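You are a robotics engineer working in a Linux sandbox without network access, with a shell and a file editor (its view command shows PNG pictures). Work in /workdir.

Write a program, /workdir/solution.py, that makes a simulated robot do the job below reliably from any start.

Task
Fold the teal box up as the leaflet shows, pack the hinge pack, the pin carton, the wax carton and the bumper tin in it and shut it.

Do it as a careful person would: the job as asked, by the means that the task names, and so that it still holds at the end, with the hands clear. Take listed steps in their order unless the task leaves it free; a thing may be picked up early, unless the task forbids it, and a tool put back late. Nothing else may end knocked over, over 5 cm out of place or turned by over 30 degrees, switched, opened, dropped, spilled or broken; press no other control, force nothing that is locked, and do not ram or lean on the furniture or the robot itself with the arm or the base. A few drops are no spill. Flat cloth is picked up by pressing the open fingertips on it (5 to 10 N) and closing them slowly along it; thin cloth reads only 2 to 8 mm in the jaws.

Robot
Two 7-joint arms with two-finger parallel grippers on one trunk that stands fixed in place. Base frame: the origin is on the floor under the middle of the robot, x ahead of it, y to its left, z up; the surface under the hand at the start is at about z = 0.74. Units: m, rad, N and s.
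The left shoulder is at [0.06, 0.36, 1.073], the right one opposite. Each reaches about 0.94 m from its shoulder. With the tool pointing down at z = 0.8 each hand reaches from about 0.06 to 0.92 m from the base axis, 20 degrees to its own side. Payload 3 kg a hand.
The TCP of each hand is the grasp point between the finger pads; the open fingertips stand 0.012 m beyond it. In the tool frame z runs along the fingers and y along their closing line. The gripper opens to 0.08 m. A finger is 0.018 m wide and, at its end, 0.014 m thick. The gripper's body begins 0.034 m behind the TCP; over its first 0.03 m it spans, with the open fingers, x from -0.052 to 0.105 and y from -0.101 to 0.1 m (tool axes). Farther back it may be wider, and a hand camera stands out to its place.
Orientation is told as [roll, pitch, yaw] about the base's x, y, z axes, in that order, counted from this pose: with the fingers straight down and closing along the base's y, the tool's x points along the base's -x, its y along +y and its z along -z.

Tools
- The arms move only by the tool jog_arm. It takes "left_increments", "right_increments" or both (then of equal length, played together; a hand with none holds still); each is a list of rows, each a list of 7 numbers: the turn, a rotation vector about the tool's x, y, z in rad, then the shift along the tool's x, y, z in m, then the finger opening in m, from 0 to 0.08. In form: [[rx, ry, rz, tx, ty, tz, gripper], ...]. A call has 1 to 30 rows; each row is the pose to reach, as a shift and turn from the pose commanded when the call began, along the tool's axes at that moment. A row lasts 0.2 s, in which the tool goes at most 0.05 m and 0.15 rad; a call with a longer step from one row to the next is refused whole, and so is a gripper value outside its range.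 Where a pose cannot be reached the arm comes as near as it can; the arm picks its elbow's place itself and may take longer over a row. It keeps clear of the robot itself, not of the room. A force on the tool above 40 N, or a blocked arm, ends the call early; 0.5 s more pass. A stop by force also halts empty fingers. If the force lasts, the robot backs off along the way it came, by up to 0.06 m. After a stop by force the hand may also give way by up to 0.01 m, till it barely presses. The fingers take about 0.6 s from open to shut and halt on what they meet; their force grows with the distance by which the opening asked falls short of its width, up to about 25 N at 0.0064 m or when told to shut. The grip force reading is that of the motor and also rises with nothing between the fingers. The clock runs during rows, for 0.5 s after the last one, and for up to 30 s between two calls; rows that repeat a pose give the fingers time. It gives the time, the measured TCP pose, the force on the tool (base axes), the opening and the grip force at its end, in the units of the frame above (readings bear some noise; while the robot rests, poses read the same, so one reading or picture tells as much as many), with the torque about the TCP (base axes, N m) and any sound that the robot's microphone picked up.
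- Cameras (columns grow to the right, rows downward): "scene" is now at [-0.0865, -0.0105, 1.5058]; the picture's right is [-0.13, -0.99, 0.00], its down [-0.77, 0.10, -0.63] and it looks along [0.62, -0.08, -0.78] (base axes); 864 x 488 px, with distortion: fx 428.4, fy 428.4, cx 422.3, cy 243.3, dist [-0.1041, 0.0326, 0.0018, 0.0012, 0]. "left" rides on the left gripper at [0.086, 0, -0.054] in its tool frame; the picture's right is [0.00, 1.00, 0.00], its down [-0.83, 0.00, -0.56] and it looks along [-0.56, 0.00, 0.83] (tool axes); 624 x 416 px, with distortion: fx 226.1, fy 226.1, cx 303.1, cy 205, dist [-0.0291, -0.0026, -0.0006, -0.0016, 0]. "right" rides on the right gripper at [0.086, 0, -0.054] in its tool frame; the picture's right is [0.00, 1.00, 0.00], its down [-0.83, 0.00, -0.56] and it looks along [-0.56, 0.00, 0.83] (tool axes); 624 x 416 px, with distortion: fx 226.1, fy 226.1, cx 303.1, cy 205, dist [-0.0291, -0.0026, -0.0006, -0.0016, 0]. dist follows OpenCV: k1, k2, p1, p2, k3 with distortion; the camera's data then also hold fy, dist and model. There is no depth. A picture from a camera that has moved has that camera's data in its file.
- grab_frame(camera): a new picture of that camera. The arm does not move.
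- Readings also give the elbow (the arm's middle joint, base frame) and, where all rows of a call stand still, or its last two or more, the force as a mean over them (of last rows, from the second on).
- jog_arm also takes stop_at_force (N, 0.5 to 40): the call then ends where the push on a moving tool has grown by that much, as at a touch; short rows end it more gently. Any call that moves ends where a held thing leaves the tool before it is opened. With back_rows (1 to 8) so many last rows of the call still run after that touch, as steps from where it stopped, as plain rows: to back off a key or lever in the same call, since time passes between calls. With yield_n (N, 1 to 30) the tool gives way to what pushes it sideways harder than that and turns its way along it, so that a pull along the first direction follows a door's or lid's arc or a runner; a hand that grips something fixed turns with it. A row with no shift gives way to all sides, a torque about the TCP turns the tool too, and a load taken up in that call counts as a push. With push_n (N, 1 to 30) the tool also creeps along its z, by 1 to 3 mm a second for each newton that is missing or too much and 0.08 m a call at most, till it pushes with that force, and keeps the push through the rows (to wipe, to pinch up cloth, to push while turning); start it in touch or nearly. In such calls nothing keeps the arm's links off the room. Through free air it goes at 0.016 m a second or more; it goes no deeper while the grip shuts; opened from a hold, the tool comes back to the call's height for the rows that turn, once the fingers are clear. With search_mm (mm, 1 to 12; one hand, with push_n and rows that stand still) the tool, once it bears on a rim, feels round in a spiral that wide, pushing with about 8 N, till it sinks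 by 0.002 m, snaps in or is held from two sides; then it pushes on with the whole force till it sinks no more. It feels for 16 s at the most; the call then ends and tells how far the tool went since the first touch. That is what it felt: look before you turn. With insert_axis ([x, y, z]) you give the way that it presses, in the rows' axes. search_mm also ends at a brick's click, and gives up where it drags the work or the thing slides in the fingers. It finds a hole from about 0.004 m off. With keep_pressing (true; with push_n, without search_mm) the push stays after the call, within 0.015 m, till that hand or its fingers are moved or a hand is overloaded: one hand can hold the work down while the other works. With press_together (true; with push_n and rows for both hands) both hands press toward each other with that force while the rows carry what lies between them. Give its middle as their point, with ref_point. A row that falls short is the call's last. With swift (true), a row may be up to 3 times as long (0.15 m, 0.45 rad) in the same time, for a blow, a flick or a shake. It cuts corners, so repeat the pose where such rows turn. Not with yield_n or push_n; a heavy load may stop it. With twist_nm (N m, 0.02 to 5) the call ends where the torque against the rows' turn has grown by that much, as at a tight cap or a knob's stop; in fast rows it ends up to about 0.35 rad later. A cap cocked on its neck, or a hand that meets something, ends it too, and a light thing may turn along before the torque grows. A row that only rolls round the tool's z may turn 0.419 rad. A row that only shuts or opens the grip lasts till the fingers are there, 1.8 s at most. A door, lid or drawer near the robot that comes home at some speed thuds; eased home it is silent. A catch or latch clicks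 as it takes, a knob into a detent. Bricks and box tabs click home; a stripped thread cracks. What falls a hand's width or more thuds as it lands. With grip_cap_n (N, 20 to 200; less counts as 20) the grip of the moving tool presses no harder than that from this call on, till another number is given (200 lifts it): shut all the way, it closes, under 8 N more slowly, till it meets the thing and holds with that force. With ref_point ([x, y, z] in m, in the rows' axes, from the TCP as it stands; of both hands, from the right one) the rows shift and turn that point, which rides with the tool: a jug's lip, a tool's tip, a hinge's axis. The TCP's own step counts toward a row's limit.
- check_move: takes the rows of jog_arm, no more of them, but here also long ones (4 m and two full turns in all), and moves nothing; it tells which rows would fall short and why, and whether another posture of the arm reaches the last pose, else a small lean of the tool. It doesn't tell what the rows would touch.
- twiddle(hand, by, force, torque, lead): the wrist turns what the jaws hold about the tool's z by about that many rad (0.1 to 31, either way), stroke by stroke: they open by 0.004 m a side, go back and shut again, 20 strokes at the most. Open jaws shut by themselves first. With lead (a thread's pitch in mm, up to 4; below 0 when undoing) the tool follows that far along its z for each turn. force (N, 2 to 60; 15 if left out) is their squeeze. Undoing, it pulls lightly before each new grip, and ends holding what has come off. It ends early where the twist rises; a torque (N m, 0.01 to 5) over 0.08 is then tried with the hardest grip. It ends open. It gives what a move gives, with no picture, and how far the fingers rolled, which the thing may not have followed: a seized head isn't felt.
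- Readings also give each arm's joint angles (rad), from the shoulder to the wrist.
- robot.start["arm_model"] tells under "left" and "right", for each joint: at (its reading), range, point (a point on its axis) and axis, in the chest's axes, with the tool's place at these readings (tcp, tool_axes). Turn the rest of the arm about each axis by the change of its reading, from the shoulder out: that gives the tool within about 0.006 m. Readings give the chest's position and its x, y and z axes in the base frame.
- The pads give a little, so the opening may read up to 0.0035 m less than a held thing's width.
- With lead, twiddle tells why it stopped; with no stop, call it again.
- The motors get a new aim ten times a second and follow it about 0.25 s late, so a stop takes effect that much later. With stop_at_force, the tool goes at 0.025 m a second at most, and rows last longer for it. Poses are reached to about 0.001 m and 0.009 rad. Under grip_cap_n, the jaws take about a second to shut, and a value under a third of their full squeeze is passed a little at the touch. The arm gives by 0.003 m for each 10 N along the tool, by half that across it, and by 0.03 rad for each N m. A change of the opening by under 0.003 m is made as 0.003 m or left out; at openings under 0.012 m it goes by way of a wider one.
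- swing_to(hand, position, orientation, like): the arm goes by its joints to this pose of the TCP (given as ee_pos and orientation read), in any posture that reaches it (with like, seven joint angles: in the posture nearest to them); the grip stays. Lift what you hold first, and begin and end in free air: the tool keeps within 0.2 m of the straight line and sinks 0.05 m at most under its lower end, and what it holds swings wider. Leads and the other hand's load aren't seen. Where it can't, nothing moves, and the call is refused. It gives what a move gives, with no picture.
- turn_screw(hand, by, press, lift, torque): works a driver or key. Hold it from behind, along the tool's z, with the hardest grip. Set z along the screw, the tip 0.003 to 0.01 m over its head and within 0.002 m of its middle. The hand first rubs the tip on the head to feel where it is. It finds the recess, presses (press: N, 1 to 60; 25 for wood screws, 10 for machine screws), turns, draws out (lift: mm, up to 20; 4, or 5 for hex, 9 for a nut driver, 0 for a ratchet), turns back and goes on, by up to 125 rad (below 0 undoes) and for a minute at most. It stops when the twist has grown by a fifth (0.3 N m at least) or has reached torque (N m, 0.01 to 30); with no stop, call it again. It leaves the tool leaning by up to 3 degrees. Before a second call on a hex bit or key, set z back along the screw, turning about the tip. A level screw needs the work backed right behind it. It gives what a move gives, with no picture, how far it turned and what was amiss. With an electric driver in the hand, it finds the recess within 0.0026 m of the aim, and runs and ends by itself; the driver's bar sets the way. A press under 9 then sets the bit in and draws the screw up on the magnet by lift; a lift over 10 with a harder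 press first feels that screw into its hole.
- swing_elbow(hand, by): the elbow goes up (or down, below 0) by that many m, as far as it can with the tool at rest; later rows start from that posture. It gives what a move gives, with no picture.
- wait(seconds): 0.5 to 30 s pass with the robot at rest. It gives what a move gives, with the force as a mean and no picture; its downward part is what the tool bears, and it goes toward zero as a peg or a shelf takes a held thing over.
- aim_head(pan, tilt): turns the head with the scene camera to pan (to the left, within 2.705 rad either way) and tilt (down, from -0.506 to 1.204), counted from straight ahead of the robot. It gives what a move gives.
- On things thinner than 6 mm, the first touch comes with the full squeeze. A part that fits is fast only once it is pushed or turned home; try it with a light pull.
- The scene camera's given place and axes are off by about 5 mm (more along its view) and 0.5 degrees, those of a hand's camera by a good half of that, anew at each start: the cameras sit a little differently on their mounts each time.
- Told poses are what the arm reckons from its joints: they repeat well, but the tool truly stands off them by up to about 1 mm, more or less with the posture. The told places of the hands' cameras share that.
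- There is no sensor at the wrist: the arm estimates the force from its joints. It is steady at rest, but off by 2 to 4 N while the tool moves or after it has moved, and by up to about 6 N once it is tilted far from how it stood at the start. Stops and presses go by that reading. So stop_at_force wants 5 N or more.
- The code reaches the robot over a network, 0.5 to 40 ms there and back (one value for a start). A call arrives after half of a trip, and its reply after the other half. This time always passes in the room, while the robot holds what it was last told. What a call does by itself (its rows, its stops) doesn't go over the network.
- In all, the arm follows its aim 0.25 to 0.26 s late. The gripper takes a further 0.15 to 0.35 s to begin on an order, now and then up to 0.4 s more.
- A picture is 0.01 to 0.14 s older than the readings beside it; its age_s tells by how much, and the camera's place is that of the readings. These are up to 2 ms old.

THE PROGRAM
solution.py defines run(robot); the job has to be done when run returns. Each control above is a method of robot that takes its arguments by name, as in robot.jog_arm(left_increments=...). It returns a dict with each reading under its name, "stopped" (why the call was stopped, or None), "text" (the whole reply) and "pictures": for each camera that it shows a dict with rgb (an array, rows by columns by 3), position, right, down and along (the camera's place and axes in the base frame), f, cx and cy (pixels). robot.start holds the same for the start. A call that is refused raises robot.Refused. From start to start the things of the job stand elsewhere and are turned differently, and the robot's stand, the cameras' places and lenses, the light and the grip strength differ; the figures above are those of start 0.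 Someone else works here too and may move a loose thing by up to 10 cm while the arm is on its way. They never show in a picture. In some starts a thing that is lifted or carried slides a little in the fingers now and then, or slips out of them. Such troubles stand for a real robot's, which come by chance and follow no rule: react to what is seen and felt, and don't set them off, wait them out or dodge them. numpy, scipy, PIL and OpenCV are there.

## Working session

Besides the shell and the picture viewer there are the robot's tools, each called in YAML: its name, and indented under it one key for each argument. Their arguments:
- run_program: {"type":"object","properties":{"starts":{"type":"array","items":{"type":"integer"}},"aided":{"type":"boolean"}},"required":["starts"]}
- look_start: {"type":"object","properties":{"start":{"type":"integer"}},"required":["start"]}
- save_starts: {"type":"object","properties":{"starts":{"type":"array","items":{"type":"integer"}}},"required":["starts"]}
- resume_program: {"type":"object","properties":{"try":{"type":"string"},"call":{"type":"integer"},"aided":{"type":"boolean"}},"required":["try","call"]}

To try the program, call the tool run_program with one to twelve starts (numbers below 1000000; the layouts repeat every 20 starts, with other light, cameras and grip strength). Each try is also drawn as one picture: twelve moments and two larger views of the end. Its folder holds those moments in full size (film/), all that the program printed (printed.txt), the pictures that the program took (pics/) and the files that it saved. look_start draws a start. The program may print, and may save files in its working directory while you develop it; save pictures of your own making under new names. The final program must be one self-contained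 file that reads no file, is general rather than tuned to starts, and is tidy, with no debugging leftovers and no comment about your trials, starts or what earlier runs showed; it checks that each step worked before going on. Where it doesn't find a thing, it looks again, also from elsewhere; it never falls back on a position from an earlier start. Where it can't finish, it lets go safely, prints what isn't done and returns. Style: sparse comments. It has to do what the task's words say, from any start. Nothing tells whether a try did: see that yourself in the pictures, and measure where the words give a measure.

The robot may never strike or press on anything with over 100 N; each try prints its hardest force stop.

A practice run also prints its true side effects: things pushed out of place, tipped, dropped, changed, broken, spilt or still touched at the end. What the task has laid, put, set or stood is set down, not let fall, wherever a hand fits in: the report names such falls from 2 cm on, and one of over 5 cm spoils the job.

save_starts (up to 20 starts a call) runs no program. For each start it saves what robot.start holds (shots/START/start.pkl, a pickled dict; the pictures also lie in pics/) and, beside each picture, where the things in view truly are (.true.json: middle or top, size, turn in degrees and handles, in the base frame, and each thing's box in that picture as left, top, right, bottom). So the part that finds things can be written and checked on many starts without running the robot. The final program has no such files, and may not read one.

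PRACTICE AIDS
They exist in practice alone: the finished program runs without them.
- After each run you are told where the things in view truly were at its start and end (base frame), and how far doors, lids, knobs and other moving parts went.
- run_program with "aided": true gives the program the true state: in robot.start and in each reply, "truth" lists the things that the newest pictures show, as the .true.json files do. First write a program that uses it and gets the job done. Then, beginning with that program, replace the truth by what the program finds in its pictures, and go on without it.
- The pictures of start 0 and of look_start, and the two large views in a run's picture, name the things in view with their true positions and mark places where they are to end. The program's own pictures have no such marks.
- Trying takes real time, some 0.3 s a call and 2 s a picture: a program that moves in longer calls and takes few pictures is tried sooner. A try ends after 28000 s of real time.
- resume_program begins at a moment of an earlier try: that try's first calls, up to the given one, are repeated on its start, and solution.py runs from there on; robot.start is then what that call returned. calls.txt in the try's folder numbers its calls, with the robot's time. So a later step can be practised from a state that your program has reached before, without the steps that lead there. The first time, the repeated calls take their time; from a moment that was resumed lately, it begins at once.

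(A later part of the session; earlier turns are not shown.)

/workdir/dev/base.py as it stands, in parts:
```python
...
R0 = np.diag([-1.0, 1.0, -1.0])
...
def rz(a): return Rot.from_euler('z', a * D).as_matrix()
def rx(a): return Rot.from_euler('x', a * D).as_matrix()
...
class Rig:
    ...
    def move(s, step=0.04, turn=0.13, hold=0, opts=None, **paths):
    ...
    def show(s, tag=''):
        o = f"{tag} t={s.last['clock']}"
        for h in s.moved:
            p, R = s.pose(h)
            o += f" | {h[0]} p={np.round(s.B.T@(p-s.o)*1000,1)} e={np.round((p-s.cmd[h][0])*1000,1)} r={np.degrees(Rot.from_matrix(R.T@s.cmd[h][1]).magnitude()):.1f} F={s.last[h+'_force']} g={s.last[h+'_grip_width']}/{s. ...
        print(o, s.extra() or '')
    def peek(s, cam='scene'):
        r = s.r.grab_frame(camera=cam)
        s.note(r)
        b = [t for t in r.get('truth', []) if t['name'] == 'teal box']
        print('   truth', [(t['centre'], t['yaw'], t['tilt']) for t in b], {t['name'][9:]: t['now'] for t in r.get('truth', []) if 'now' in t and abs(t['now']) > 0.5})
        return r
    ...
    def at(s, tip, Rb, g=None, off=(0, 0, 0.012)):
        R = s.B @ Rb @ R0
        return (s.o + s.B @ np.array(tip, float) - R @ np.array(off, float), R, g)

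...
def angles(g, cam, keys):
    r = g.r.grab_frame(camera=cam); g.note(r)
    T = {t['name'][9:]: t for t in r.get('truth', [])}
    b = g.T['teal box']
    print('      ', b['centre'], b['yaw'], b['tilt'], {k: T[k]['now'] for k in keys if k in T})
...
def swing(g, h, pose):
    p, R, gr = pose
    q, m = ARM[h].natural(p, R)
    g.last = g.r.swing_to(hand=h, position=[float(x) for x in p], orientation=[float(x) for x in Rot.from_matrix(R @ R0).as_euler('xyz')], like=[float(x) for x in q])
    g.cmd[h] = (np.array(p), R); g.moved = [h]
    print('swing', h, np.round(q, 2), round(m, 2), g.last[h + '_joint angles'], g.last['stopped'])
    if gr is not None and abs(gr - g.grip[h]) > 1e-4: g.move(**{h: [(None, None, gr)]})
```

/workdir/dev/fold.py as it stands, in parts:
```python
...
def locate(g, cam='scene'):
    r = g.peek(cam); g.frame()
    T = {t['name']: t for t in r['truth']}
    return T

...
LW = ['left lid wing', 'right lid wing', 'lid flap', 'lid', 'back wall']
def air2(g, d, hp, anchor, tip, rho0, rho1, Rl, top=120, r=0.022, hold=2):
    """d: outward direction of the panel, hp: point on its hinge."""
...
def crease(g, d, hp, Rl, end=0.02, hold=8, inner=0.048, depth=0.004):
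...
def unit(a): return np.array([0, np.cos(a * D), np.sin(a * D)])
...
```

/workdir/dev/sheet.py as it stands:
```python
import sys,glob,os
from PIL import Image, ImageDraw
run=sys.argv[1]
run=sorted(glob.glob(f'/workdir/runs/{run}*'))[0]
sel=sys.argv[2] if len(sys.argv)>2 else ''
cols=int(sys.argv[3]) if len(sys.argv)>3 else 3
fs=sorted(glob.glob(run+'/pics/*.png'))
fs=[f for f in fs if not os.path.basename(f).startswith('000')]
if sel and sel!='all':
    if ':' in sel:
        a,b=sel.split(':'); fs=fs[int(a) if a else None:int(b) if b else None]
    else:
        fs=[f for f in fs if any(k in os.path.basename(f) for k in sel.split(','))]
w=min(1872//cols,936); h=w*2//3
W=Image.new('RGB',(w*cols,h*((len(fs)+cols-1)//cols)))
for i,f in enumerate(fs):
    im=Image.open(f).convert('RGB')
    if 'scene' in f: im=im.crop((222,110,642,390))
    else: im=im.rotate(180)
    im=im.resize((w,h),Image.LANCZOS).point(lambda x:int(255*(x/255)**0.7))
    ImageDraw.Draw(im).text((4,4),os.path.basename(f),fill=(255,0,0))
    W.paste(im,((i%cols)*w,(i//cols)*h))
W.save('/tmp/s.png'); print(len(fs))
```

View /tmp/s2.png

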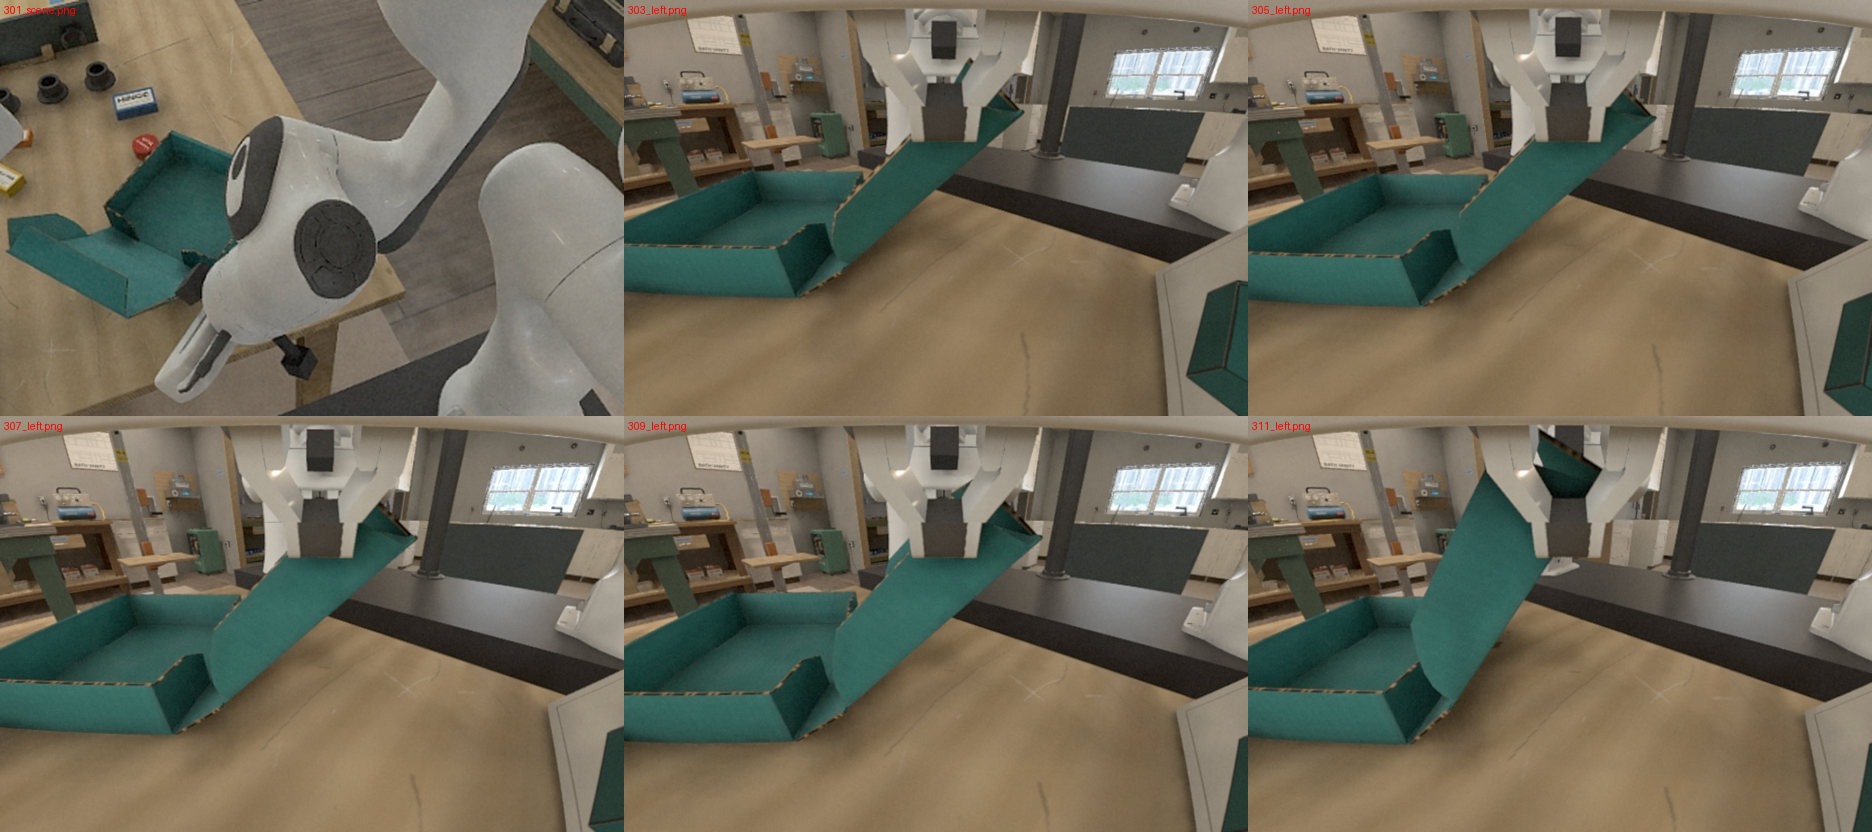

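```bash
cd /workdir; cat >> dev/fold.py <<'E'

ITEMS = {'hinge pack': (0.046, 0.03, 0.038), 'pin carton': (0.038, 0.036, -0.04), 'wax carton': (0.028, -0.04, -0.028), 'bumper tin': (0.044, -0.034, 0.048)}
PARK = dict(left=(0.42, 0.3, 1.12), right=(0.42, -0.5, 1.05))
def pack(g, name, h, xy, yaw):
    w, u, v = ITEMS[name]; at = g.at
    mid = -60 if h == 'left' else 60
    yaw = (yaw - mid + 90) % 180 - 90 + mid
    R = rz(yaw) @ R0; p = np.array([*xy, 0.74 + 0.02])
    mv = lambda pts, **k: g.move(**{h: pts}, **k)
    swing(g, h, (p + [0, 0, 0.2], R, w + 0.025))
    mv([(p + [0, 0, 0.03], R, None)]); g.r.wait(seconds=0.5); g.show('above')
    mv([(p, R, None)], step=0.015)
    mv([(None, None, 0)], hold=6, opts=dict(grip_cap_n=20)); g.show('grip')
    mv([(p + [0, 0, 0.03], R, None)]); g.show('lifted')
    Rb = L if h == 'left' else Q
    mv([(p + [0, 0, 0.2], R, None), at((u, v, 0.22), Rb), at((u, v, 0.03), Rb)])
    mv([at((u, v, 0.0115), Rb)], step=0.006); g.show('set')
    mv([(None, None, w + 0.006)], hold=3)
    mv([at((u, v, 0.22), Rb)]); g.peek(h)
E
cat dev/base.py dev/fold.py > solution.py; cat >> solution.py <<'E'

def run(robot):
    g = Rig(robot); g.moved = ['right']; g.grip['left'] = 0.04; g.grip['right'] = 0.03
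    g.B = rz(0); g.o = np.array([0.475, -0.204, 0.74]); at = g.at
    g.T['teal box'] = dict(centre=[0.476, -0.204, 0.741], yaw=0, tilt=0)
    tip = np.array([0.03, -0.083, 0.006])
    g.move(right=[at(tip - [0, 0, 0.002], I)], step=0.002)
    g.move(right=[(None, None, 0)], hold=3); g.show('grip')
    g.move(left=[at((0, 0.3, 0.38), L, 0.08)])
    g.move(right=[at(tip + [0, 0, 0.03], I), at(tip + [0, 0, 0.2], I)], step=0.02)
    air2(g, (-1, 0, 0), (-0.0922, 0.23, -0.008), (-0.05, 0.23, 0.25), tip, 40, 0, L)
    air2(g, (1, 0, 0), (0.0922, 0.23, -0.008), (0.02, 0.23, 0.25), tip, 55, 10, L)
    air2(g, (0, 1, 0), (0, 0.2986, -0.012), (0, 0.24, 0.33), tip, 40, 0, I, top=96, hold=0.5)
    g.move(left=[at((0, 0.33, 0.42), I)])
    g.move(right=[at(tip + [0, 0, 0.15], I), at(tip + [0, 0, 0.02], I)], step=0.02)
    g.move(right=[at(tip, I)], step=0.004); g.show('set')
    crease(g, (-1, 0, 0), (-0.0922, 0.22, 0), L, end=0.02)
    crease(g, (1, 0, 0), (0.0922, 0.22, 0), L, end=0.02)
    g.move(left=[at((0, 0.3, 0.35), L, 0.08), at((0, 0.65, 0.38), I, 0.08)])
    e = np.array([0, 0.0865, 0.0015])
    def tray(t): return at(e + rx(-t) @ (tip - e) + [0, 0, 0.001 * min(1, t / 10)], rx(-t))
    g.move(right=[tray(t) for t in np.linspace(0, 93, 20)]); g.show('tipped'); g.r.wait(seconds=8); angles(g, 'right', LW)
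    g.move(right=[tray(t) for t in np.linspace(93, 0, 20)]); angles(g, 'right', LW)
    g.move(right=[(None, None, 0.03)], hold=3)
    g.move(right=[at(tip + [0, 0, 0.2], I)]); locate(g)
    pack(g, 'hinge pack', 'right', (0.762, -0.076), -93)
    pack(g, 'bumper tin', 'right', (0.653, -0.069), 60)
    swing(g, 'right', (np.array(PARK['right']), R0, 0.08))
    pack(g, 'pin carton', 'left', (0.67, 0.16), -141)
    pack(g, 'wax carton', 'left', (0.761, 0.145), -106)
    swing(g, 'left', (np.array(PARK['left']), R0, 0.08))
    g.peek()
E
sed -n '/^def run/,$p' runs/044*/solution.py; sed -n '/^def run/,$p' runs/047*/solution.py
```

```text
def run(robot):
    g = Rig(robot); g.moved = ['right']; g.grip['left'] = 0.08; g.grip['right'] = 0.035
    g.B = rz(0); g.o = np.array([0.478, -0.204, 0.74]); at = g.at
    g.T['teal box'] = dict(centre=[0.476, -0.204, 0.741], yaw=0, tilt=0)
    g.move(left=[behind(g, corner(120), 120, 80, 0.02, gap=x) for x in np.arange(0.076, 0.035, -0.005)] + [vee(g, 120, 108)], hold=1); g.show('vee'); angles(g, 'left', LW)
    def Hd(z, v=-0.080): return at((0, v, z), rx(55), 0.035, off=(0, 0.0175, 0.012))
    g.move(right=[Hd(0.06, -0.09), Hd(0.09, -0.25)]); angles(g, 'right', LW)
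    for th in (128, 136, 144, 152, 160, 166, 171):
        if not g.move(left=[vee(g, th, np.interp(th, [120, 160], [108, 102]))], step=0.008): break
        g.show(str(th)); angles(g, 'right', LW)
    g.peek()
def run(robot):
    g = Rig(robot); g.moved = ['right']; g.grip['left'] = 0.0252; g.grip['right'] = 0.035
    g.B = rz(0); g.o = np.array([0.478, -0.205, 0.74]); at = g.at
    g.T['teal box'] = dict(centre=[0.476, -0.204, 0.741], yaw=0, tilt=0)
    print(g.last['right_elbow'], g.last['left_elbow'])
    print(g.last['right_joint angles'])
    g.last = robot.swing_to(hand='right', position=[0.43, -0.62, 0.95], orientation=[0, 0, 0], like=[-0.6, 0.1, 0, 2.2, 0, 0.9, -0.6]); g.cmd['right'] = g.pose('right'); print(g.last['text'])
    print(g.last['right_elbow'], g.last['left_elbow'])
    for th in (128, 136, 144, 152, 160, 166, 171):
        if not g.move(left=[vee(g, th, np.interp(th, [120, 160], [108, 102]))], step=0.008): return
        g.show(str(th)); angles(g, 'left', LW)
    g.peek()
    g.move(left=[behind(g, corner(171), 171, 120, 0.02, gap=x) for x in np.arange(0.03, 0.051, 0.005)], hold=1); g.show('unvee'); angles(g, 'left', LW)
    for th in (175, 178, 180, 182):
        if not g.move(left=[behind(g, corner(th), th, 100, 0.02, gap=0.05)], step=0.003): return
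        g.show(str(th)); angles(g, 'left', LW)
    g.r.wait(seconds=8)
    g.move(left=[behind(g, corner(170), 170, 100, 0.02, gap=0.05)], step=0.004); g.show('off'); angles(g, 'left', LW)
    g.r.wait(seconds=10); g.peek()
```

resume_program:
  try: "038_start19"
  call: 180
  aided: true

```text
start 19: the program ran to its end; ended at 553 s after 140 calls; force stops 0; side effects: none; picture: runs/051_start19/film.png
truly, at the start (base frame, m): teal box middle [0.463, -0.129, 0.741], turned 2.0 degrees; hinge pack middle [0.762, -0.076, 0.75], turned -93.0 degrees; teal box inside top [0.463, -0.127, 0.743], turned 2.0 degrees; pin carton middle [0.67, 0.16, 0.75], turned -141.0 degrees; wax carton middle [0.761, 0.145, 0.749], turned -106.0 degrees; bumper tin middle [0.653, -0.069, 0.75], turned -151.0 degrees; leaflet middle [0.504, 0.347, 0.873], turned 2.0 degrees; teal box right lid wing middle [0.565, 0.096, 0.741], turned to 0.0 degrees (shut 90.0, open 0.0); teal box right front ear middle [0.588, -0.236, 0.741], turned to -0.0 degrees (shut 90.0, open 0.0); teal box lid flap middle [0.451, 0.19, 0.741], turned to 0.0 degrees (shut 90.0, open 0.0); teal box lid middle [0.455, 0.089, 0.741], turned to 0.0 degrees (shut 90.0, open 0.0); teal box inner wall middle [0.47, -0.295, 0.741], turned to -0.0 degrees (shut 90.0, open 0.0); teal box wall top middle [0.469, -0.268, 0.741], turned to -0.0 degrees (shut 90.0, open 0.0); teal box right back ear middle [0.58, -0.013, 0.741], turned to 0.0 degrees (shut 90.0, open 0.0); teal box front wall middle [0.467, -0.24, 0.741], turned to -0.0 degrees (shut 90.0, open 0.0); teal box right side middle [0.584, -0.124, 0.741], turned to 0.0 degrees (shut 90.0, open 0.0)
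truly, at the end (base frame, m): teal box middle [0.477, -0.206, 0.741], turned 1.0 degrees; hinge pack middle [0.507, -0.167, 0.753], turned -89.0 degrees; teal box inside top [0.477, -0.204, 0.743], turned 1.0 degrees; pin carton middle [0.513, -0.243, 0.753], turned -90.0 degrees; wax carton middle [0.437, -0.232, 0.752], turned -90.0 degrees; bumper tin middle [0.444, -0.157, 0.753], turned -121.0 degrees; leaflet middle [0.504, 0.347, 0.873], turned 2.0 degrees; teal box wall top middle [0.479, -0.289, 0.791], turned to 81.0 degrees (shut 90.0, open 0.0); teal box front wall middle [0.479, -0.293, 0.766], turned to 89.5 degrees (shut 90.0, open 0.0); teal box inner wall middle [0.479, -0.285, 0.767], turned to 98.1 degrees (shut 90.0, open 0.0); teal box lid flap middle [0.47, 0.095, 0.808], turned to 51.1 degrees (shut 90.0, open 0.0); teal box left side middle [0.38, -0.208, 0.766], turned to 88.9 degrees (shut 90.0, open 0.0); teal box right side middle [0.574, -0.204, 0.766], turned to 88.9 degrees (shut 90.0, open 0.0); teal box left lid wing middle [0.379, 0.005, 0.788], turned to 87.0 degrees (shut 90.0, open 0.0)
truly, parts that move: teal box right lid wing turns from 90 (shut) to 0 (open) degrees: 0 at the start, -0.5 to 151.6 on the way, 90.1 at the end; teal box right front ear turns from 90 (shut) to 0 (open) degrees: -0 at the start, -0 to 90 on the way, 89.6 at the end; teal box lid flap turns from 90 (shut) to 0 (open) degrees: 0 at the start, 0 to 98.2 on the way, 51.1 at the end; teal box lid turns from 90 (shut) to 0 (open) degrees: 0 at the start, -3 to 8.2 on the way, 6.6 at the end; teal box inner wall turns from 90 (shut) to 0 (open) degrees: -0 at the start, -0 to 99.5 on the way, 98.1 at the end; teal box wall top turns from 90 (shut) to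 0 (open) degrees: -0 at the start, -0 to 87.2 on the way, 81 at the end; teal box right back ear turns from 90 (shut) to 0 (open) degrees: 0 at the start, 0 to 89.7 on the way, 79.5 at the end; teal box front wall turns from 90 (shut) to 0 (open) degrees: -0 at the start, -0 to 90.5 on the way, 89.5 at the end
```

```bash
cd /workdir; sed -n '/tipped/,$p' runs/051*/log.txt | cut -c1-200; tail -1 runs/051*/calls.txt; python dev/sheet.py 051 -3: 3
```

```text
tipped t=443.1 | r p=[ 29.8 112.6 173. ] e=[-0.2  0.8  2.1] r=0.4 F=[-1.1, 2.2, 3.1] g=0.01/36.7 
       [0.476, -0.109, 0.828] 0.0 90 {'right lid wing': 90.1, 'back wall': 90.2}
       [0.477, -0.204, 0.742] 0.0 0 {'right lid wing': 90.0, 'back wall': 36.4}
   truth [([0.477, -0.204, 0.741], 0.0, 0)] {'wall top': 81.0, 'inner wall': 98.1, 'front wall': 89.5, 'right front ear': 89.6, 'right side': 88.9, 'left side': 88.9, 'right back ear': 84.3, 'left bac
swing right [ 0.38  0.79  0.    1.17 -0.    1.18 -1.13] 0.94 [0.367, 0.789, 0.026, 1.175, -0.019, 1.176, -1.131] None
above t=466.4 | r p=[285.3 127.2  50.6] e=[ 0.3 -0.8  0.6] r=0.2 F=[-0.4, -1.5, -0.2] g=0.0709/0.1 
grip t=471.8 | r p=[285.  127.3  19.7] e=[ 0.  -0.7 -0.3] r=0.2 F=[-0.5, -1.1, 0.9] g=0.0452/18.5 
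lifted t=472.6 | r p=[284.5 127.8  49.6] e=[-0.5 -0.2 -0.4] r=0.1 F=[0.0, -0.6, -0.3] g=0.0452/17.5 
set t=477.9 | r p=[30.1 37.6 23.2] e=[ 0.1 -0.4 -0.3] r=0.3 F=[0.7, -0.9, 0.0] g=0.0452/18.1 
   truth [([0.477, -0.204, 0.741], 0.0, 0)] {'right lid wing': 90.0, 'lid': 8.2, 'right back ear': 84.3, 'lid flap': 51.2, 'right side': 88.9, 'wall top': 81.0, 'left lid wing': 87.0, 'back wall': 36.
swing right [ 0.46  0.45  0.    1.74 -0.    0.95 -0.59] 1.28 [0.414, 0.45, 0.049, 1.738, -0.028, 0.953, -0.576] None
above t=486.7 | r p=[176.2 135.6  49.7] e=[ 0.2  0.6 -0.3] r=0.2 F=[0.4, -1.0, 1.0] g=0.0692/0.0 
grip t=492.0 | r p=[176.4 135.5  19.4] e=[ 0.4  0.5 -0.6] r=0.2 F=[0.3, -0.9, 1.7] g=0.0423/17.2 
lifted t=492.8 | r p=[175.7 135.2  49.2] e=[-0.3  0.2 -0.8] r=0.3 F=[-0.4, -0.2, -0.1] g=0.0423/17.5 
set t=497.8 | r p=[-33.8  48.4  23.5] e=[0.2 0.4 0. ] r=0.1 F=[0.9, -0.8, 1.0] g=0.0423/17.4 
   truth [([0.477, -0.206, 0.741], 1.0, 0)] {'left back ear': 79.6, 'left side': 88.9, 'wall top': 81.0, 'right back ear': 79.5, 'back wall': 8.0, 'inner wall': 98.1, 'right side': 88.9, 'front wall':
swing right [-0.37 -0.47  0.    2.61 -0.    1.01 -0.37] 0.43 [-0.372, -0.476, -0.002, 2.609, 0.002, 1.004, -0.374] None
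swing left [ 0.32  0.4   0.    1.82  0.    0.92 -2.14] 1.21 [0.328, 0.394, -0.012, 1.824, 0.005, 0.925, -2.145] None
above t=511.3 | l p=[193.2 364.3  50.5] e=[0.2 0.3 0.5] r=0.2 F=[0.2, 0.7, -0.1] g=0.0631/0.1 
grip t=516.4 | l p=[192.8 364.   20.5] e=[-0.2  0.   0.5] r=0.1 F=[-0.9, 1.1, -1.5] g=0.0371/17.6 
lifted t=517.1 | l p=[192.  364.4  49.7] e=[-1.   0.4 -0.3] r=0.2 F=[-0.7, 0.1, -0.9] g=0.0371/17.3 
set t=523.4 | l p=[ 36.1 -39.3  23.6] e=[0.1 0.7 0.1] r=0.1 F=[0.9, 0.8, -0.7] g=0.0371/17.4 
   truth [([0.477, -0.206, 0.741], 1.0, 0)] {'wall top': 81.0, 'inner wall': 98.1, 'front wall': 89.5, 'right side': 88.9, 'right back ear': 79.5, 'left side': 88.9, 'left back ear': 79.6, 'back wall'
swing left [ 0.3   0.69  0.    1.34  0.    1.11 -1.55] 1.04 [0.3, 0.689, -0.002, 1.344, -0.002, 1.11, -1.548] None
above t=532.3 | l p=[284.1 347.8  50.2] e=[ 0.1 -1.2  0.2] r=0.2 F=[-0.2, 0.0, -0.7] g=0.053/0.1 
grip t=537.6 | l p=[284.  348.4  20.1] e=[ 0.  -0.6  0.1] r=0.2 F=[0.5, 1.5, 0.5] g=0.0269/17.6 
lifted t=538.5 | l p=[283.4 348.5  50.1] e=[-0.6 -0.5  0.1] r=0.2 F=[0.3, 1.1, -1.2] g=0.0269/18.8 
set t=545.2 | l p=[-40.  -28.6  23.9] e=[ 0.  -0.6  0.4] r=0.2 F=[0.1, -0.3, -0.3] g=0.0269/18.1 
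   truth [([0.477, -0.206, 0.741], 1.0, 0)] {'wall top': 81.0, 'left side': 88.9, 'inner wall': 98.1, 'front wall': 89.5, 'left back ear': 79.6, 'right side': 88.9, 'right back ear': 79.5, 'back wall'
swing left [ 0.17 -0.61  0.    2.52  0.    1.22  0.17] 0.51 [0.171, -0.607, -0.005, 2.524, 0.0, 1.225, 0.166] None
   truth [([0.477, -0.206, 0.741], 1.0, 0)] {'wall top': 81.0, 'front wall': 89.5, 'inner wall': 98.1, 'lid flap': 51.1, 'left side': 88.9, 'right side': 88.9, 'left lid wing': 87.0}
320 552.7 s grab_frame
3
```

View /tmp/s.png

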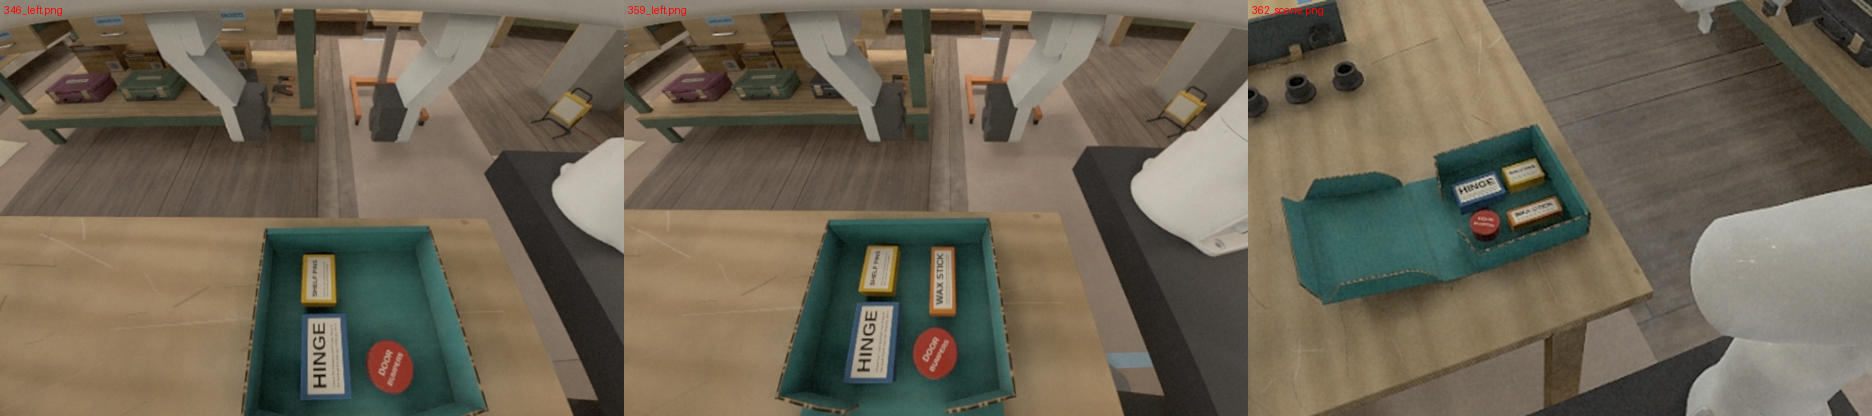

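```bash
cd /workdir; grep -n "swing_to" runs/051*/calls.txt; cat >> dev/fold.py <<'E'

def lidpt(th, s, back=None, off=0.0015):
    back = min(90, 36.5 + (th - 45) * 0.87) if back is None else back
    return np.array([0, 0.0865, 0.0015]) + 0.0491 * unit(back) + s * unit(th) + off * unit(th - 90)
def push_lid(g, th, s, lam, off=0.0015, u=0):
    return g.at(lidpt(th, s, off=off) + [u, 0, 0], rx(-lam), 0.08, off=(0, -0.054, 0.012))
def saddle(g, th, lam, gapv=0.0, u=0, dz=0):
    v1 = 0.088 + gapv - 0.08 * np.cos(lam * D)
    z1 = 0.0506 + 0.0015 / np.cos((180 - th) * D) + (0.0865 - v1) * np.tan((180 - th) * D) + dz
    return g.at((u, v1, z1), rx(-lam), 0.08, off=(0, -0.04, 0.012))
def push_flap(g, th, phi, c, lean=35, off=0.0015, u=0, gap=0.03):
    P = lidpt(th, 0.163, off=0) + c * unit(th + phi) + off * unit(th + phi - 90) + [u, 0, 0]
    return g.at(P, rx(lean), gap, off=(0, gap / 2 + 0.014, 0.012))
E
cat dev/base.py dev/fold.py > solution.py; cat >> solution.py <<'E'

def run(robot):
    g = Rig(robot); g.moved = ['right']; g.grip['left'] = 0.08; g.grip['right'] = 0.052
    g.B = rz(0); g.o = np.array([0.477, -0.204, 0.74]); at = g.at
    g.T['teal box'] = dict(centre=[0.476, -0.204, 0.741], yaw=0, tilt=0)
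    pack(g, 'bumper tin', 'right', (0.653, -0.069), 149)
    swing(g, 'right', (np.array(PARK['right']), R0, 0.08))
    pack(g, 'pin carton', 'left', (0.67, 0.16), -141)
    pack(g, 'wax carton', 'left', (0.761, 0.145), -106)
    swing(g, 'left', (np.array(PARK['left']), R0, 0.08))
    g.peek()
    p, R, _ = push_lid(g, 45, 0.15, 50, off=0.025)
    swing(g, 'left', (p + [0, 0, 0.12], R, 0.08))
    g.move(left=[(p, R, None), push_lid(g, 45, 0.15, 50)]); g.show('behind'); angles(g, 'left', LW); g.peek()
    for th in (60, 75, 90, 105, 120):
        if not g.move(left=[push_lid(g, t, 0.15, 50) for t in np.linspace(th - 15, th, 5)[1:]], step=0.015): return
        g.show(str(th)); angles(g, 'left', LW)
    g.peek()
E
```

```text
268:268 463.0 s swing_to
280:280 484.0 s swing_to
292:292 503.4 s swing_to
294:294 508.6 s swing_to
306:306 529.7 s swing_to
318:318 551.1 s swing_to
```

resume_program:
  try: "051_start19"
  call: 279
  aided: true

```text
start 19: the program ran to its end; ended at 563 s after 56 calls; force stops 0; side effects: spares lid is still touched; picture: runs/052_start19/film.png
truly, at the start (base frame, m): teal box middle [0.463, -0.129, 0.741], turned 2.0 degrees; hinge pack middle [0.762, -0.076, 0.75], turned -93.0 degrees; teal box inside top [0.463, -0.127, 0.743], turned 2.0 degrees; pin carton middle [0.67, 0.16, 0.75], turned -141.0 degrees; wax carton middle [0.761, 0.145, 0.749], turned -106.0 degrees; bumper tin middle [0.653, -0.069, 0.75], turned -151.0 degrees; leaflet middle [0.504, 0.347, 0.873], turned 2.0 degrees; teal box right lid wing middle [0.565, 0.096, 0.741], turned to 0.0 degrees (shut 90.0, open 0.0); teal box right front ear middle [0.588, -0.236, 0.741], turned to -0.0 degrees (shut 90.0, open 0.0); teal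 box lid flap middle [0.451, 0.19, 0.741], turned to 0.0 degrees (shut 90.0, open 0.0); teal box lid middle [0.455, 0.089, 0.741], turned to 0.0 degrees (shut 90.0, open 0.0); teal box inner wall middle [0.47, -0.295, 0.741], turned to -0.0 degrees (shut 90.0, open 0.0); teal box wall top middle [0.469, -0.268, 0.741], turned to -0.0 degrees (shut 90.0, open 0.0); teal box right back ear middle [0.58, -0.013, 0.741], turned to 0.0 degrees (shut 90.0, open 0.0); teal box front wall middle [0.467, -0.24, 0.741], turned to -0.0 degrees (shut 90.0, open 0.0); teal box right side middle [0.584, -0.124, 0.741], turned to 0.0 degrees (shut 90.0, open 0.0)
truly, at the end (base frame, m): teal box middle [0.477, -0.205, 0.741], turned 0.0 degrees; hinge pack middle [0.507, -0.167, 0.753], turned -90.0 degrees; teal box inside top [0.477, -0.203, 0.743], turned 0.0 degrees; pin carton middle [0.513, -0.244, 0.753], turned -90.0 degrees; wax carton middle [0.437, -0.233, 0.752], turned -90.0 degrees; bumper tin middle [0.446, -0.156, 0.753], turned 149.0 degrees; teal box lid middle [0.477, -0.16, 0.861], turned to 29.3 degrees (shut 90.0, open 0.0); teal box lid flap middle [0.477, -0.22, 0.935], turned to 51.1 degrees (shut 90.0, open 0.0); teal box right lid wing middle [0.569, -0.178, 0.855], turned to 90.0 degrees (shut 90.0, open 0.0); teal box left lid wing middle [0.384, -0.177, 0.855], turned to 87.0 degrees (shut 90.0, open 0.0); teal box back wall middle [0.477, -0.119, 0.766], turned to 90.5 degrees (shut 90.0, open 0.0); teal box left back ear middle [0.408, -0.122, 0.766], turned to 90.0 degrees (shut 90.0, open 0.0); teal box right back ear middle [0.547, -0.122, 0.766], turned to 90.0 degrees (shut 90.0, open 0.0); teal box left side middle [0.38, -0.205, 0.766],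 turned to 88.9 degrees (shut 90.0, open 0.0); teal box right side middle [0.574, -0.205, 0.766], turned to 88.9 degrees (shut 90.0, open 0.0); teal box wall top middle [0.477, -0.289, 0.791], turned to 81.0 degrees (shut 90.0, open 0.0)
truly, parts that move: teal box right lid wing turns from 90 (shut) to 0 (open) degrees: 0 at the start, -0.5 to 151.6 on the way, 90 at the end; teal box right front ear turns from 90 (shut) to 0 (open) degrees: -0 at the start, -0 to 90 on the way, 89.6 at the end; teal box lid flap turns from 90 (shut) to 0 (open) degrees: 0 at the start, 0 to 98.2 on the way, 51.1 at the end; teal box lid turns from 90 (shut) to 0 (open) degrees: 0 at the start, -3 to 29.3 on the way, 29.3 at the end; teal box inner wall turns from 90 (shut) to 0 (open) degrees: -0 at the start, -0 to 99.5 on the way, 98.1 at the end; teal box wall top turns from 90 (shut) to 0 (open) degrees: -0 at the start, -0 to 87.2 on the way, 81 at the end; teal box right back ear turns from 90 (shut) to 0 (open) degrees: 0 at the start, 0 to 90 on the way, 90 at the end; teal box front wall turns from 90 (shut) to 0 (open) degrees: -0 at the start, -0 to 90.5 on the way, 89.5 at the end
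```

```bash
cd /workdir; grep -v "^above\|^grip\|^lifted\|^set" runs/052*/log.txt | cut -c1-200 | tail -20; tail -1 runs/052*/calls.txt; grep -n "swing_to" runs/052*/calls.txt | tail -2; python dev/sheet.py 052 scene 3
```

```text
   truth [([0.477, -0.204, 0.741], 0.0, 0)] {'wall top': 81.0, 'inner wall': 98.1, 'front wall': 89.5, 'right side': 88.9, 'right back ear': 84.3, 'left side': 88.9, 'right lid wing': 90.0, 'left back
swing left [ 0.3   0.69  0.    1.34  0.    1.11 -1.55] 1.04 [0.293, 0.693, 0.005, 1.339, -0.005, 1.112, -1.55] None
   truth [([0.477, -0.204, 0.741], 0.0, 0)] {'wall top': 81.0, 'inner wall': 98.1, 'left side': 88.9, 'front wall': 89.5, 'left back ear': 84.3, 'left lid wing': 87.0, 'right side': 88.9, 'back wall':
swing left [ 0.17 -0.61  0.    2.52  0.    1.22  0.17] 0.51 [0.162, -0.607, 0.002, 2.525, 0.003, 1.22, 0.162] None
   truth [([0.477, -0.204, 0.741], 0.0, 0)] {'wall top': 81.0, 'lid flap': 51.2, 'front wall': 89.5, 'inner wall': 98.1, 'left side': 88.9, 'left lid wing': 87.0, 'lid': 8.2, 'right side': 88.9}
swing left [ 0.4   0.03  0.    2.49  1.39  0.8  -0.72] 0.54 [0.377, 0.028, 0.026, 2.491, 1.381, 0.799, -0.721] None
behind t=555.6 | l p=[  0.1 277.1 101.3] e=[ 0.1  0.1 -0.8] r=0.2 F=[0.5, 0.6, -1.7] g=0.08/0.1 
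       [0.477, -0.204, 0.741] 0.0 0 {'left lid wing': 87.0, 'right lid wing': 90.0, 'lid flap': 51.2, 'lid': 8.5, 'back wall': 36.7}
   truth [([0.477, -0.204, 0.741], 0.0, 0)] {'lid flap': 51.2, 'lid': 8.5, 'left lid wing': 87.0, 'right lid wing': 90.0, 'back wall': 36.7, 'left back ear': 84.4, 'right back ear': 84.4, 'left side':
60 t=557.0 | l p=[  0.8 238.3 134.8] e=[ 0.8 -0.3  0.4] r=0.2 F=[0.6, 0.3, -1.8] g=0.08/0.0 
       [0.477, -0.204, 0.741] 0.0 0 {'left lid wing': 87.0, 'right lid wing': 90.0, 'lid flap': 51.2, 'lid': 11.0, 'back wall': 49.3}
75 t=558.4 | l p=[  0.4 193.  155.6] e=[ 0.4 -0.3 -0.3] r=0.3 F=[-0.3, -0.2, -1.0] g=0.08/0.0 
       [0.477, -0.204, 0.741] 0.0 0 {'left lid wing': 87.0, 'right lid wing': 90.0, 'lid flap': 51.1, 'lid': 14.1, 'back wall': 61.5}
90 t=559.8 | l p=[  0.1 143.5 164.8] e=[ 0.1 -0.6 -0.6] r=0.3 F=[1.5, 1.1, -1.4] g=0.08/0.1 
       [0.477, -0.204, 0.741] 0.0 0 {'left lid wing': 87.0, 'right lid wing': 90.0, 'lid flap': 51.1, 'lid': 17.3, 'back wall': 73.8}
105 t=561.2 | l p=[ -0.2  94.2 162.1] e=[-0.2  0.1 -0.1] r=0.2 F=[1.4, 1.6, -1.2] g=0.08/0.1 
       [0.477, -0.204, 0.741] 0.0 0 {'left lid wing': 87.0, 'right lid wing': 90.0, 'lid flap': 51.1, 'lid': 20.5, 'back wall': 85.7}
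120 t=562.6 | l p=[  0.   56.7 147.4] e=[ 0.  -0.  -0.2] r=0.2 F=[1.4, 0.7, 0.1] g=0.08/0.2 
       [0.477, -0.205, 0.741] 0.0 0 {'left lid wing': 87.0, 'right lid wing': 90.0, 'lid flap': 51.1, 'lid': 29.3, 'back wall': 90.5}
   truth [([0.477, -0.205, 0.741], 0.0, 0)] {'lid': 29.3, 'lid flap': 51.1, 'right lid wing': 90.0, 'left lid wing': 87.0, 'back wall': 90.5, 'left back ear': 90.0, 'right back ear': 90.0, 'left side'
335 562.7 s grab_frame
318:318 550.0 s swing_to
321:321 554.2 s swing_to
3
```

View /tmp/s.png

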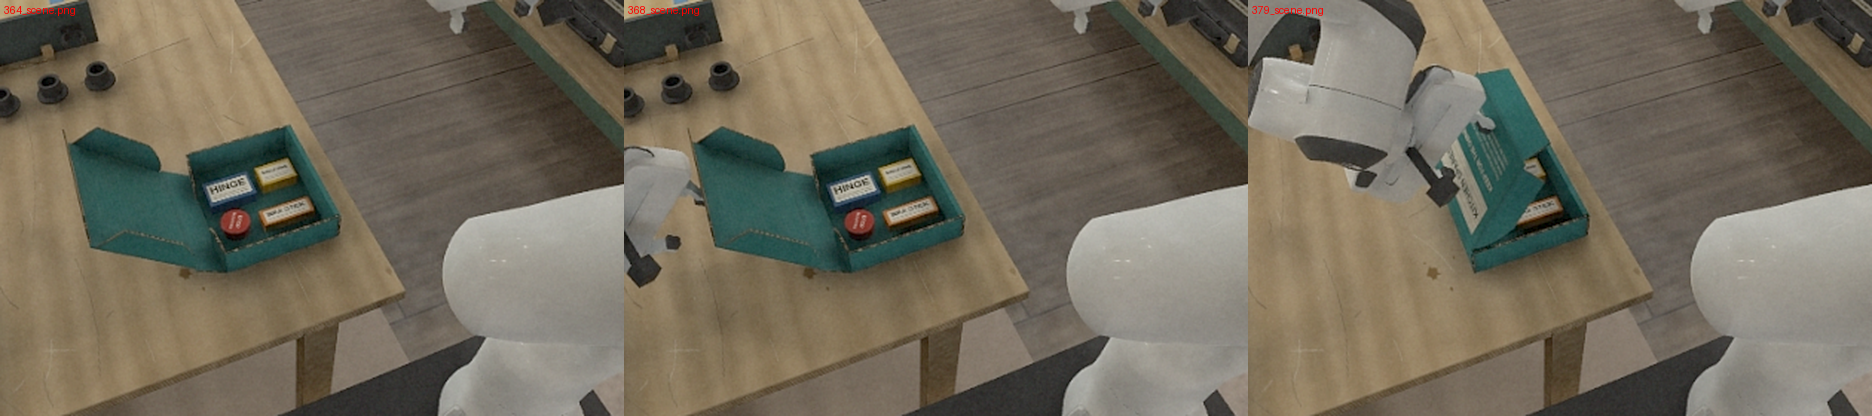

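```bash
cd /workdir; cat dev/base.py dev/fold.py > solution.py; cat >> solution.py <<'E'

def run(robot):
    g = Rig(robot); g.moved = ['left']; g.grip['left'] = 0.08; g.grip['right'] = 0.08
    g.B = rz(0); g.o = np.array([0.477, -0.205, 0.74]); at = g.at
    g.T['teal box'] = dict(centre=[0.476, -0.204, 0.741], yaw=0, tilt=0)
    for th, s, lam in ((130, 0.135, 42), (140, 0.115, 33), (150, 0.095, 24), (156, 0.078, 20)):
        if not g.move(left=[push_lid(g, th, s, lam)], step=0.008): return
        g.show(str(th)); angles(g, 'left', LW)
    g.move(left=[saddle(g, 156, 26, 0.012), saddle(g, 156, 36, 0.008)], step=0.008, turn=0.06); g.show('saddle'); angles(g, 'left', LW)
    g.move(left=[saddle(g, 156, 36)], step=0.004); g.show('saddle'); angles(g, 'left', LW)
    p, R, gr = push_flap(g, 156, 50, 0.028, off=0.03)
    swing(g, 'right', (p + [0, -0.08, 0.05], R, gr))
    g.move(right=[(p, R, gr), push_flap(g, 156, 50, 0.028)], step=0.02); g.show('at flap'); angles(g, 'right', LW); g.peek()
    for phi in (65, 80, 92, 104):
        if not g.move(right=[push_flap(g, 156, phi, 0.028)], step=0.004): return
        g.show('phi%d' % phi); angles(g, 'right', LW)
    for th, c in ((160, 0.027), (164, 0.024), (167, 0.019), (170, 0.013)):
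        if not g.move(left=[saddle(g, th, 36 - (th - 156) * 0.85)], right=[push_flap(g, th, 102, c)], step=0.004): return
        g.show('th%d' % th); angles(g, 'right', LW)
    g.peek()
    p, R = g.cmd['right']
    g.move(right=[(p + [0, -0.01, 0.002], R, None)], step=0.003); angles(g, 'right', LW)
    g.move(right=[(p + [0, -0.1, 0.06], R, None)])
    for th in (174, 178, 181):
        if not g.move(left=[saddle(g, th, 36 - (th - 156) * 0.85)], step=0.003): return
        g.show('th%d' % th); angles(g, 'right', LW)
    g.r.wait(seconds=8)
    p, R = g.cmd['left']
    g.move(left=[(p + [0, 0.005, 0.01], R, None)], step=0.003); angles(g, 'right', LW)
    g.move(left=[(p + [0, 0.05, 0.1], R, None)]); angles(g, 'right', LW)
    for k in range(3):
        g.r.wait(seconds=20); angles(g, 'right', LW)
    g.peek()
E
```

```text
(no output)
```

resume_program:
  try: "052_start19"
  call: 335
  aided: true

```text
start 19: the program ran to its end; ended at 665 s after 55 calls; force stops 0; side effects: none; picture: runs/053_start19/film.png
truly, at the start (base frame, m): teal box middle [0.463, -0.129, 0.741], turned 2.0 degrees; hinge pack middle [0.762, -0.076, 0.75], turned -93.0 degrees; teal box inside top [0.463, -0.127, 0.743], turned 2.0 degrees; pin carton middle [0.67, 0.16, 0.75], turned -141.0 degrees; wax carton middle [0.761, 0.145, 0.749], turned -106.0 degrees; bumper tin middle [0.653, -0.069, 0.75], turned -151.0 degrees; leaflet middle [0.504, 0.347, 0.873], turned 2.0 degrees; teal box right lid wing middle [0.565, 0.096, 0.741], turned to 0.0 degrees (shut 90.0, open 0.0); teal box right front ear middle [0.588, -0.236, 0.741], turned to -0.0 degrees (shut 90.0, open 0.0); teal box lid flap middle [0.451, 0.19, 0.741], turned to 0.0 degrees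 (shut 90.0, open 0.0); teal box lid middle [0.455, 0.089, 0.741], turned to 0.0 degrees (shut 90.0, open 0.0); teal box inner wall middle [0.47, -0.295, 0.741], turned to -0.0 degrees (shut 90.0, open 0.0); teal box wall top middle [0.469, -0.268, 0.741], turned to -0.0 degrees (shut 90.0, open 0.0); teal box right back ear middle [0.58, -0.013, 0.741], turned to 0.0 degrees (shut 90.0, open 0.0); teal box front wall middle [0.467, -0.24, 0.741], turned to -0.0 degrees (shut 90.0, open 0.0); teal box right side middle [0.584, -0.124, 0.741], turned to 0.0 degrees (shut 90.0, open 0.0)
truly, at the end (base frame, m): teal box back wall middle [0.476, -0.12, 0.766], turned to 87.9 degrees (shut 90.0, open 0.0); teal box wall top middle [0.477, -0.291, 0.791], turned to 81.0 degrees (shut 90.0, open 0.0); teal box lid middle [0.476, -0.201, 0.79], turned to 92.3 degrees (shut 90.0, open 0.0); teal box left back ear middle [0.406, -0.125, 0.766], turned to 89.4 degrees (shut 90.0, open 0.0); teal box front wall middle [0.477, -0.294, 0.766], turned to 89.5 degrees (shut 90.0, open 0.0); teal box inner wall middle [0.477, -0.287, 0.767], turned to 98.1 degrees (shut 90.0, open 0.0); teal box lid flap middle [0.477, -0.283, 0.77], turned to 87.4 degrees (shut 90.0, open 0.0); teal box left lid wing middle [0.384, -0.205, 0.771], turned to 87.7 degrees (shut 90.0, open 0.0); teal box right side middle [0.573, -0.206, 0.766], turned to 89.2 degrees (shut 90.0, open 0.0); teal box left side middle [0.38, -0.208, 0.766], turned to 89.2 degrees (shut 90.0, open 0.0); leg socket middle [0.845, -0.03, 0.76], turned 0.0 degrees; leg socket middle [0.845, 0.056, 0.76], turned 0.0 degrees; leaflet middle [0.504, 0.347, 0.873], turned 2.0 degrees
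truly, parts that move: teal box right lid wing turns from 90 (shut) to 0 (open) degrees: 0 at the start, 0 to 90 on the way, 90 at the end; teal box right front ear turns from 90 (shut) to 0 (open) degrees: -0 at the start, -0 to 89.6 on the way, 89.6 at the end; teal box lid flap turns from 90 (shut) to 0 (open) degrees: 0 at the start, 0 to 98.6 on the way, 87.4 at the end; teal box lid turns from 90 (shut) to 0 (open) degrees: 0 at the start, 0 to 92.3 on the way, 92.3 at the end; teal box inner wall turns from 90 (shut) to 0 (open) degrees: -0 at the start, -0 to 98.1 on the way, 98.1 at the end; teal box wall top turns from 90 (shut) to 0 (open) degrees: -0 at the start, -0 to 81 on the way, 81 at the end; teal box right back ear turns from 90 (shut) to 0 (open) degrees: 0 at the start, 0 to 90 on the way, 89.5 at the end; teal box front wall turns from 90 (shut) to 0 (open) degrees: -0 at the start, -0 to 89.5 on the way, 89.5 at the end
```

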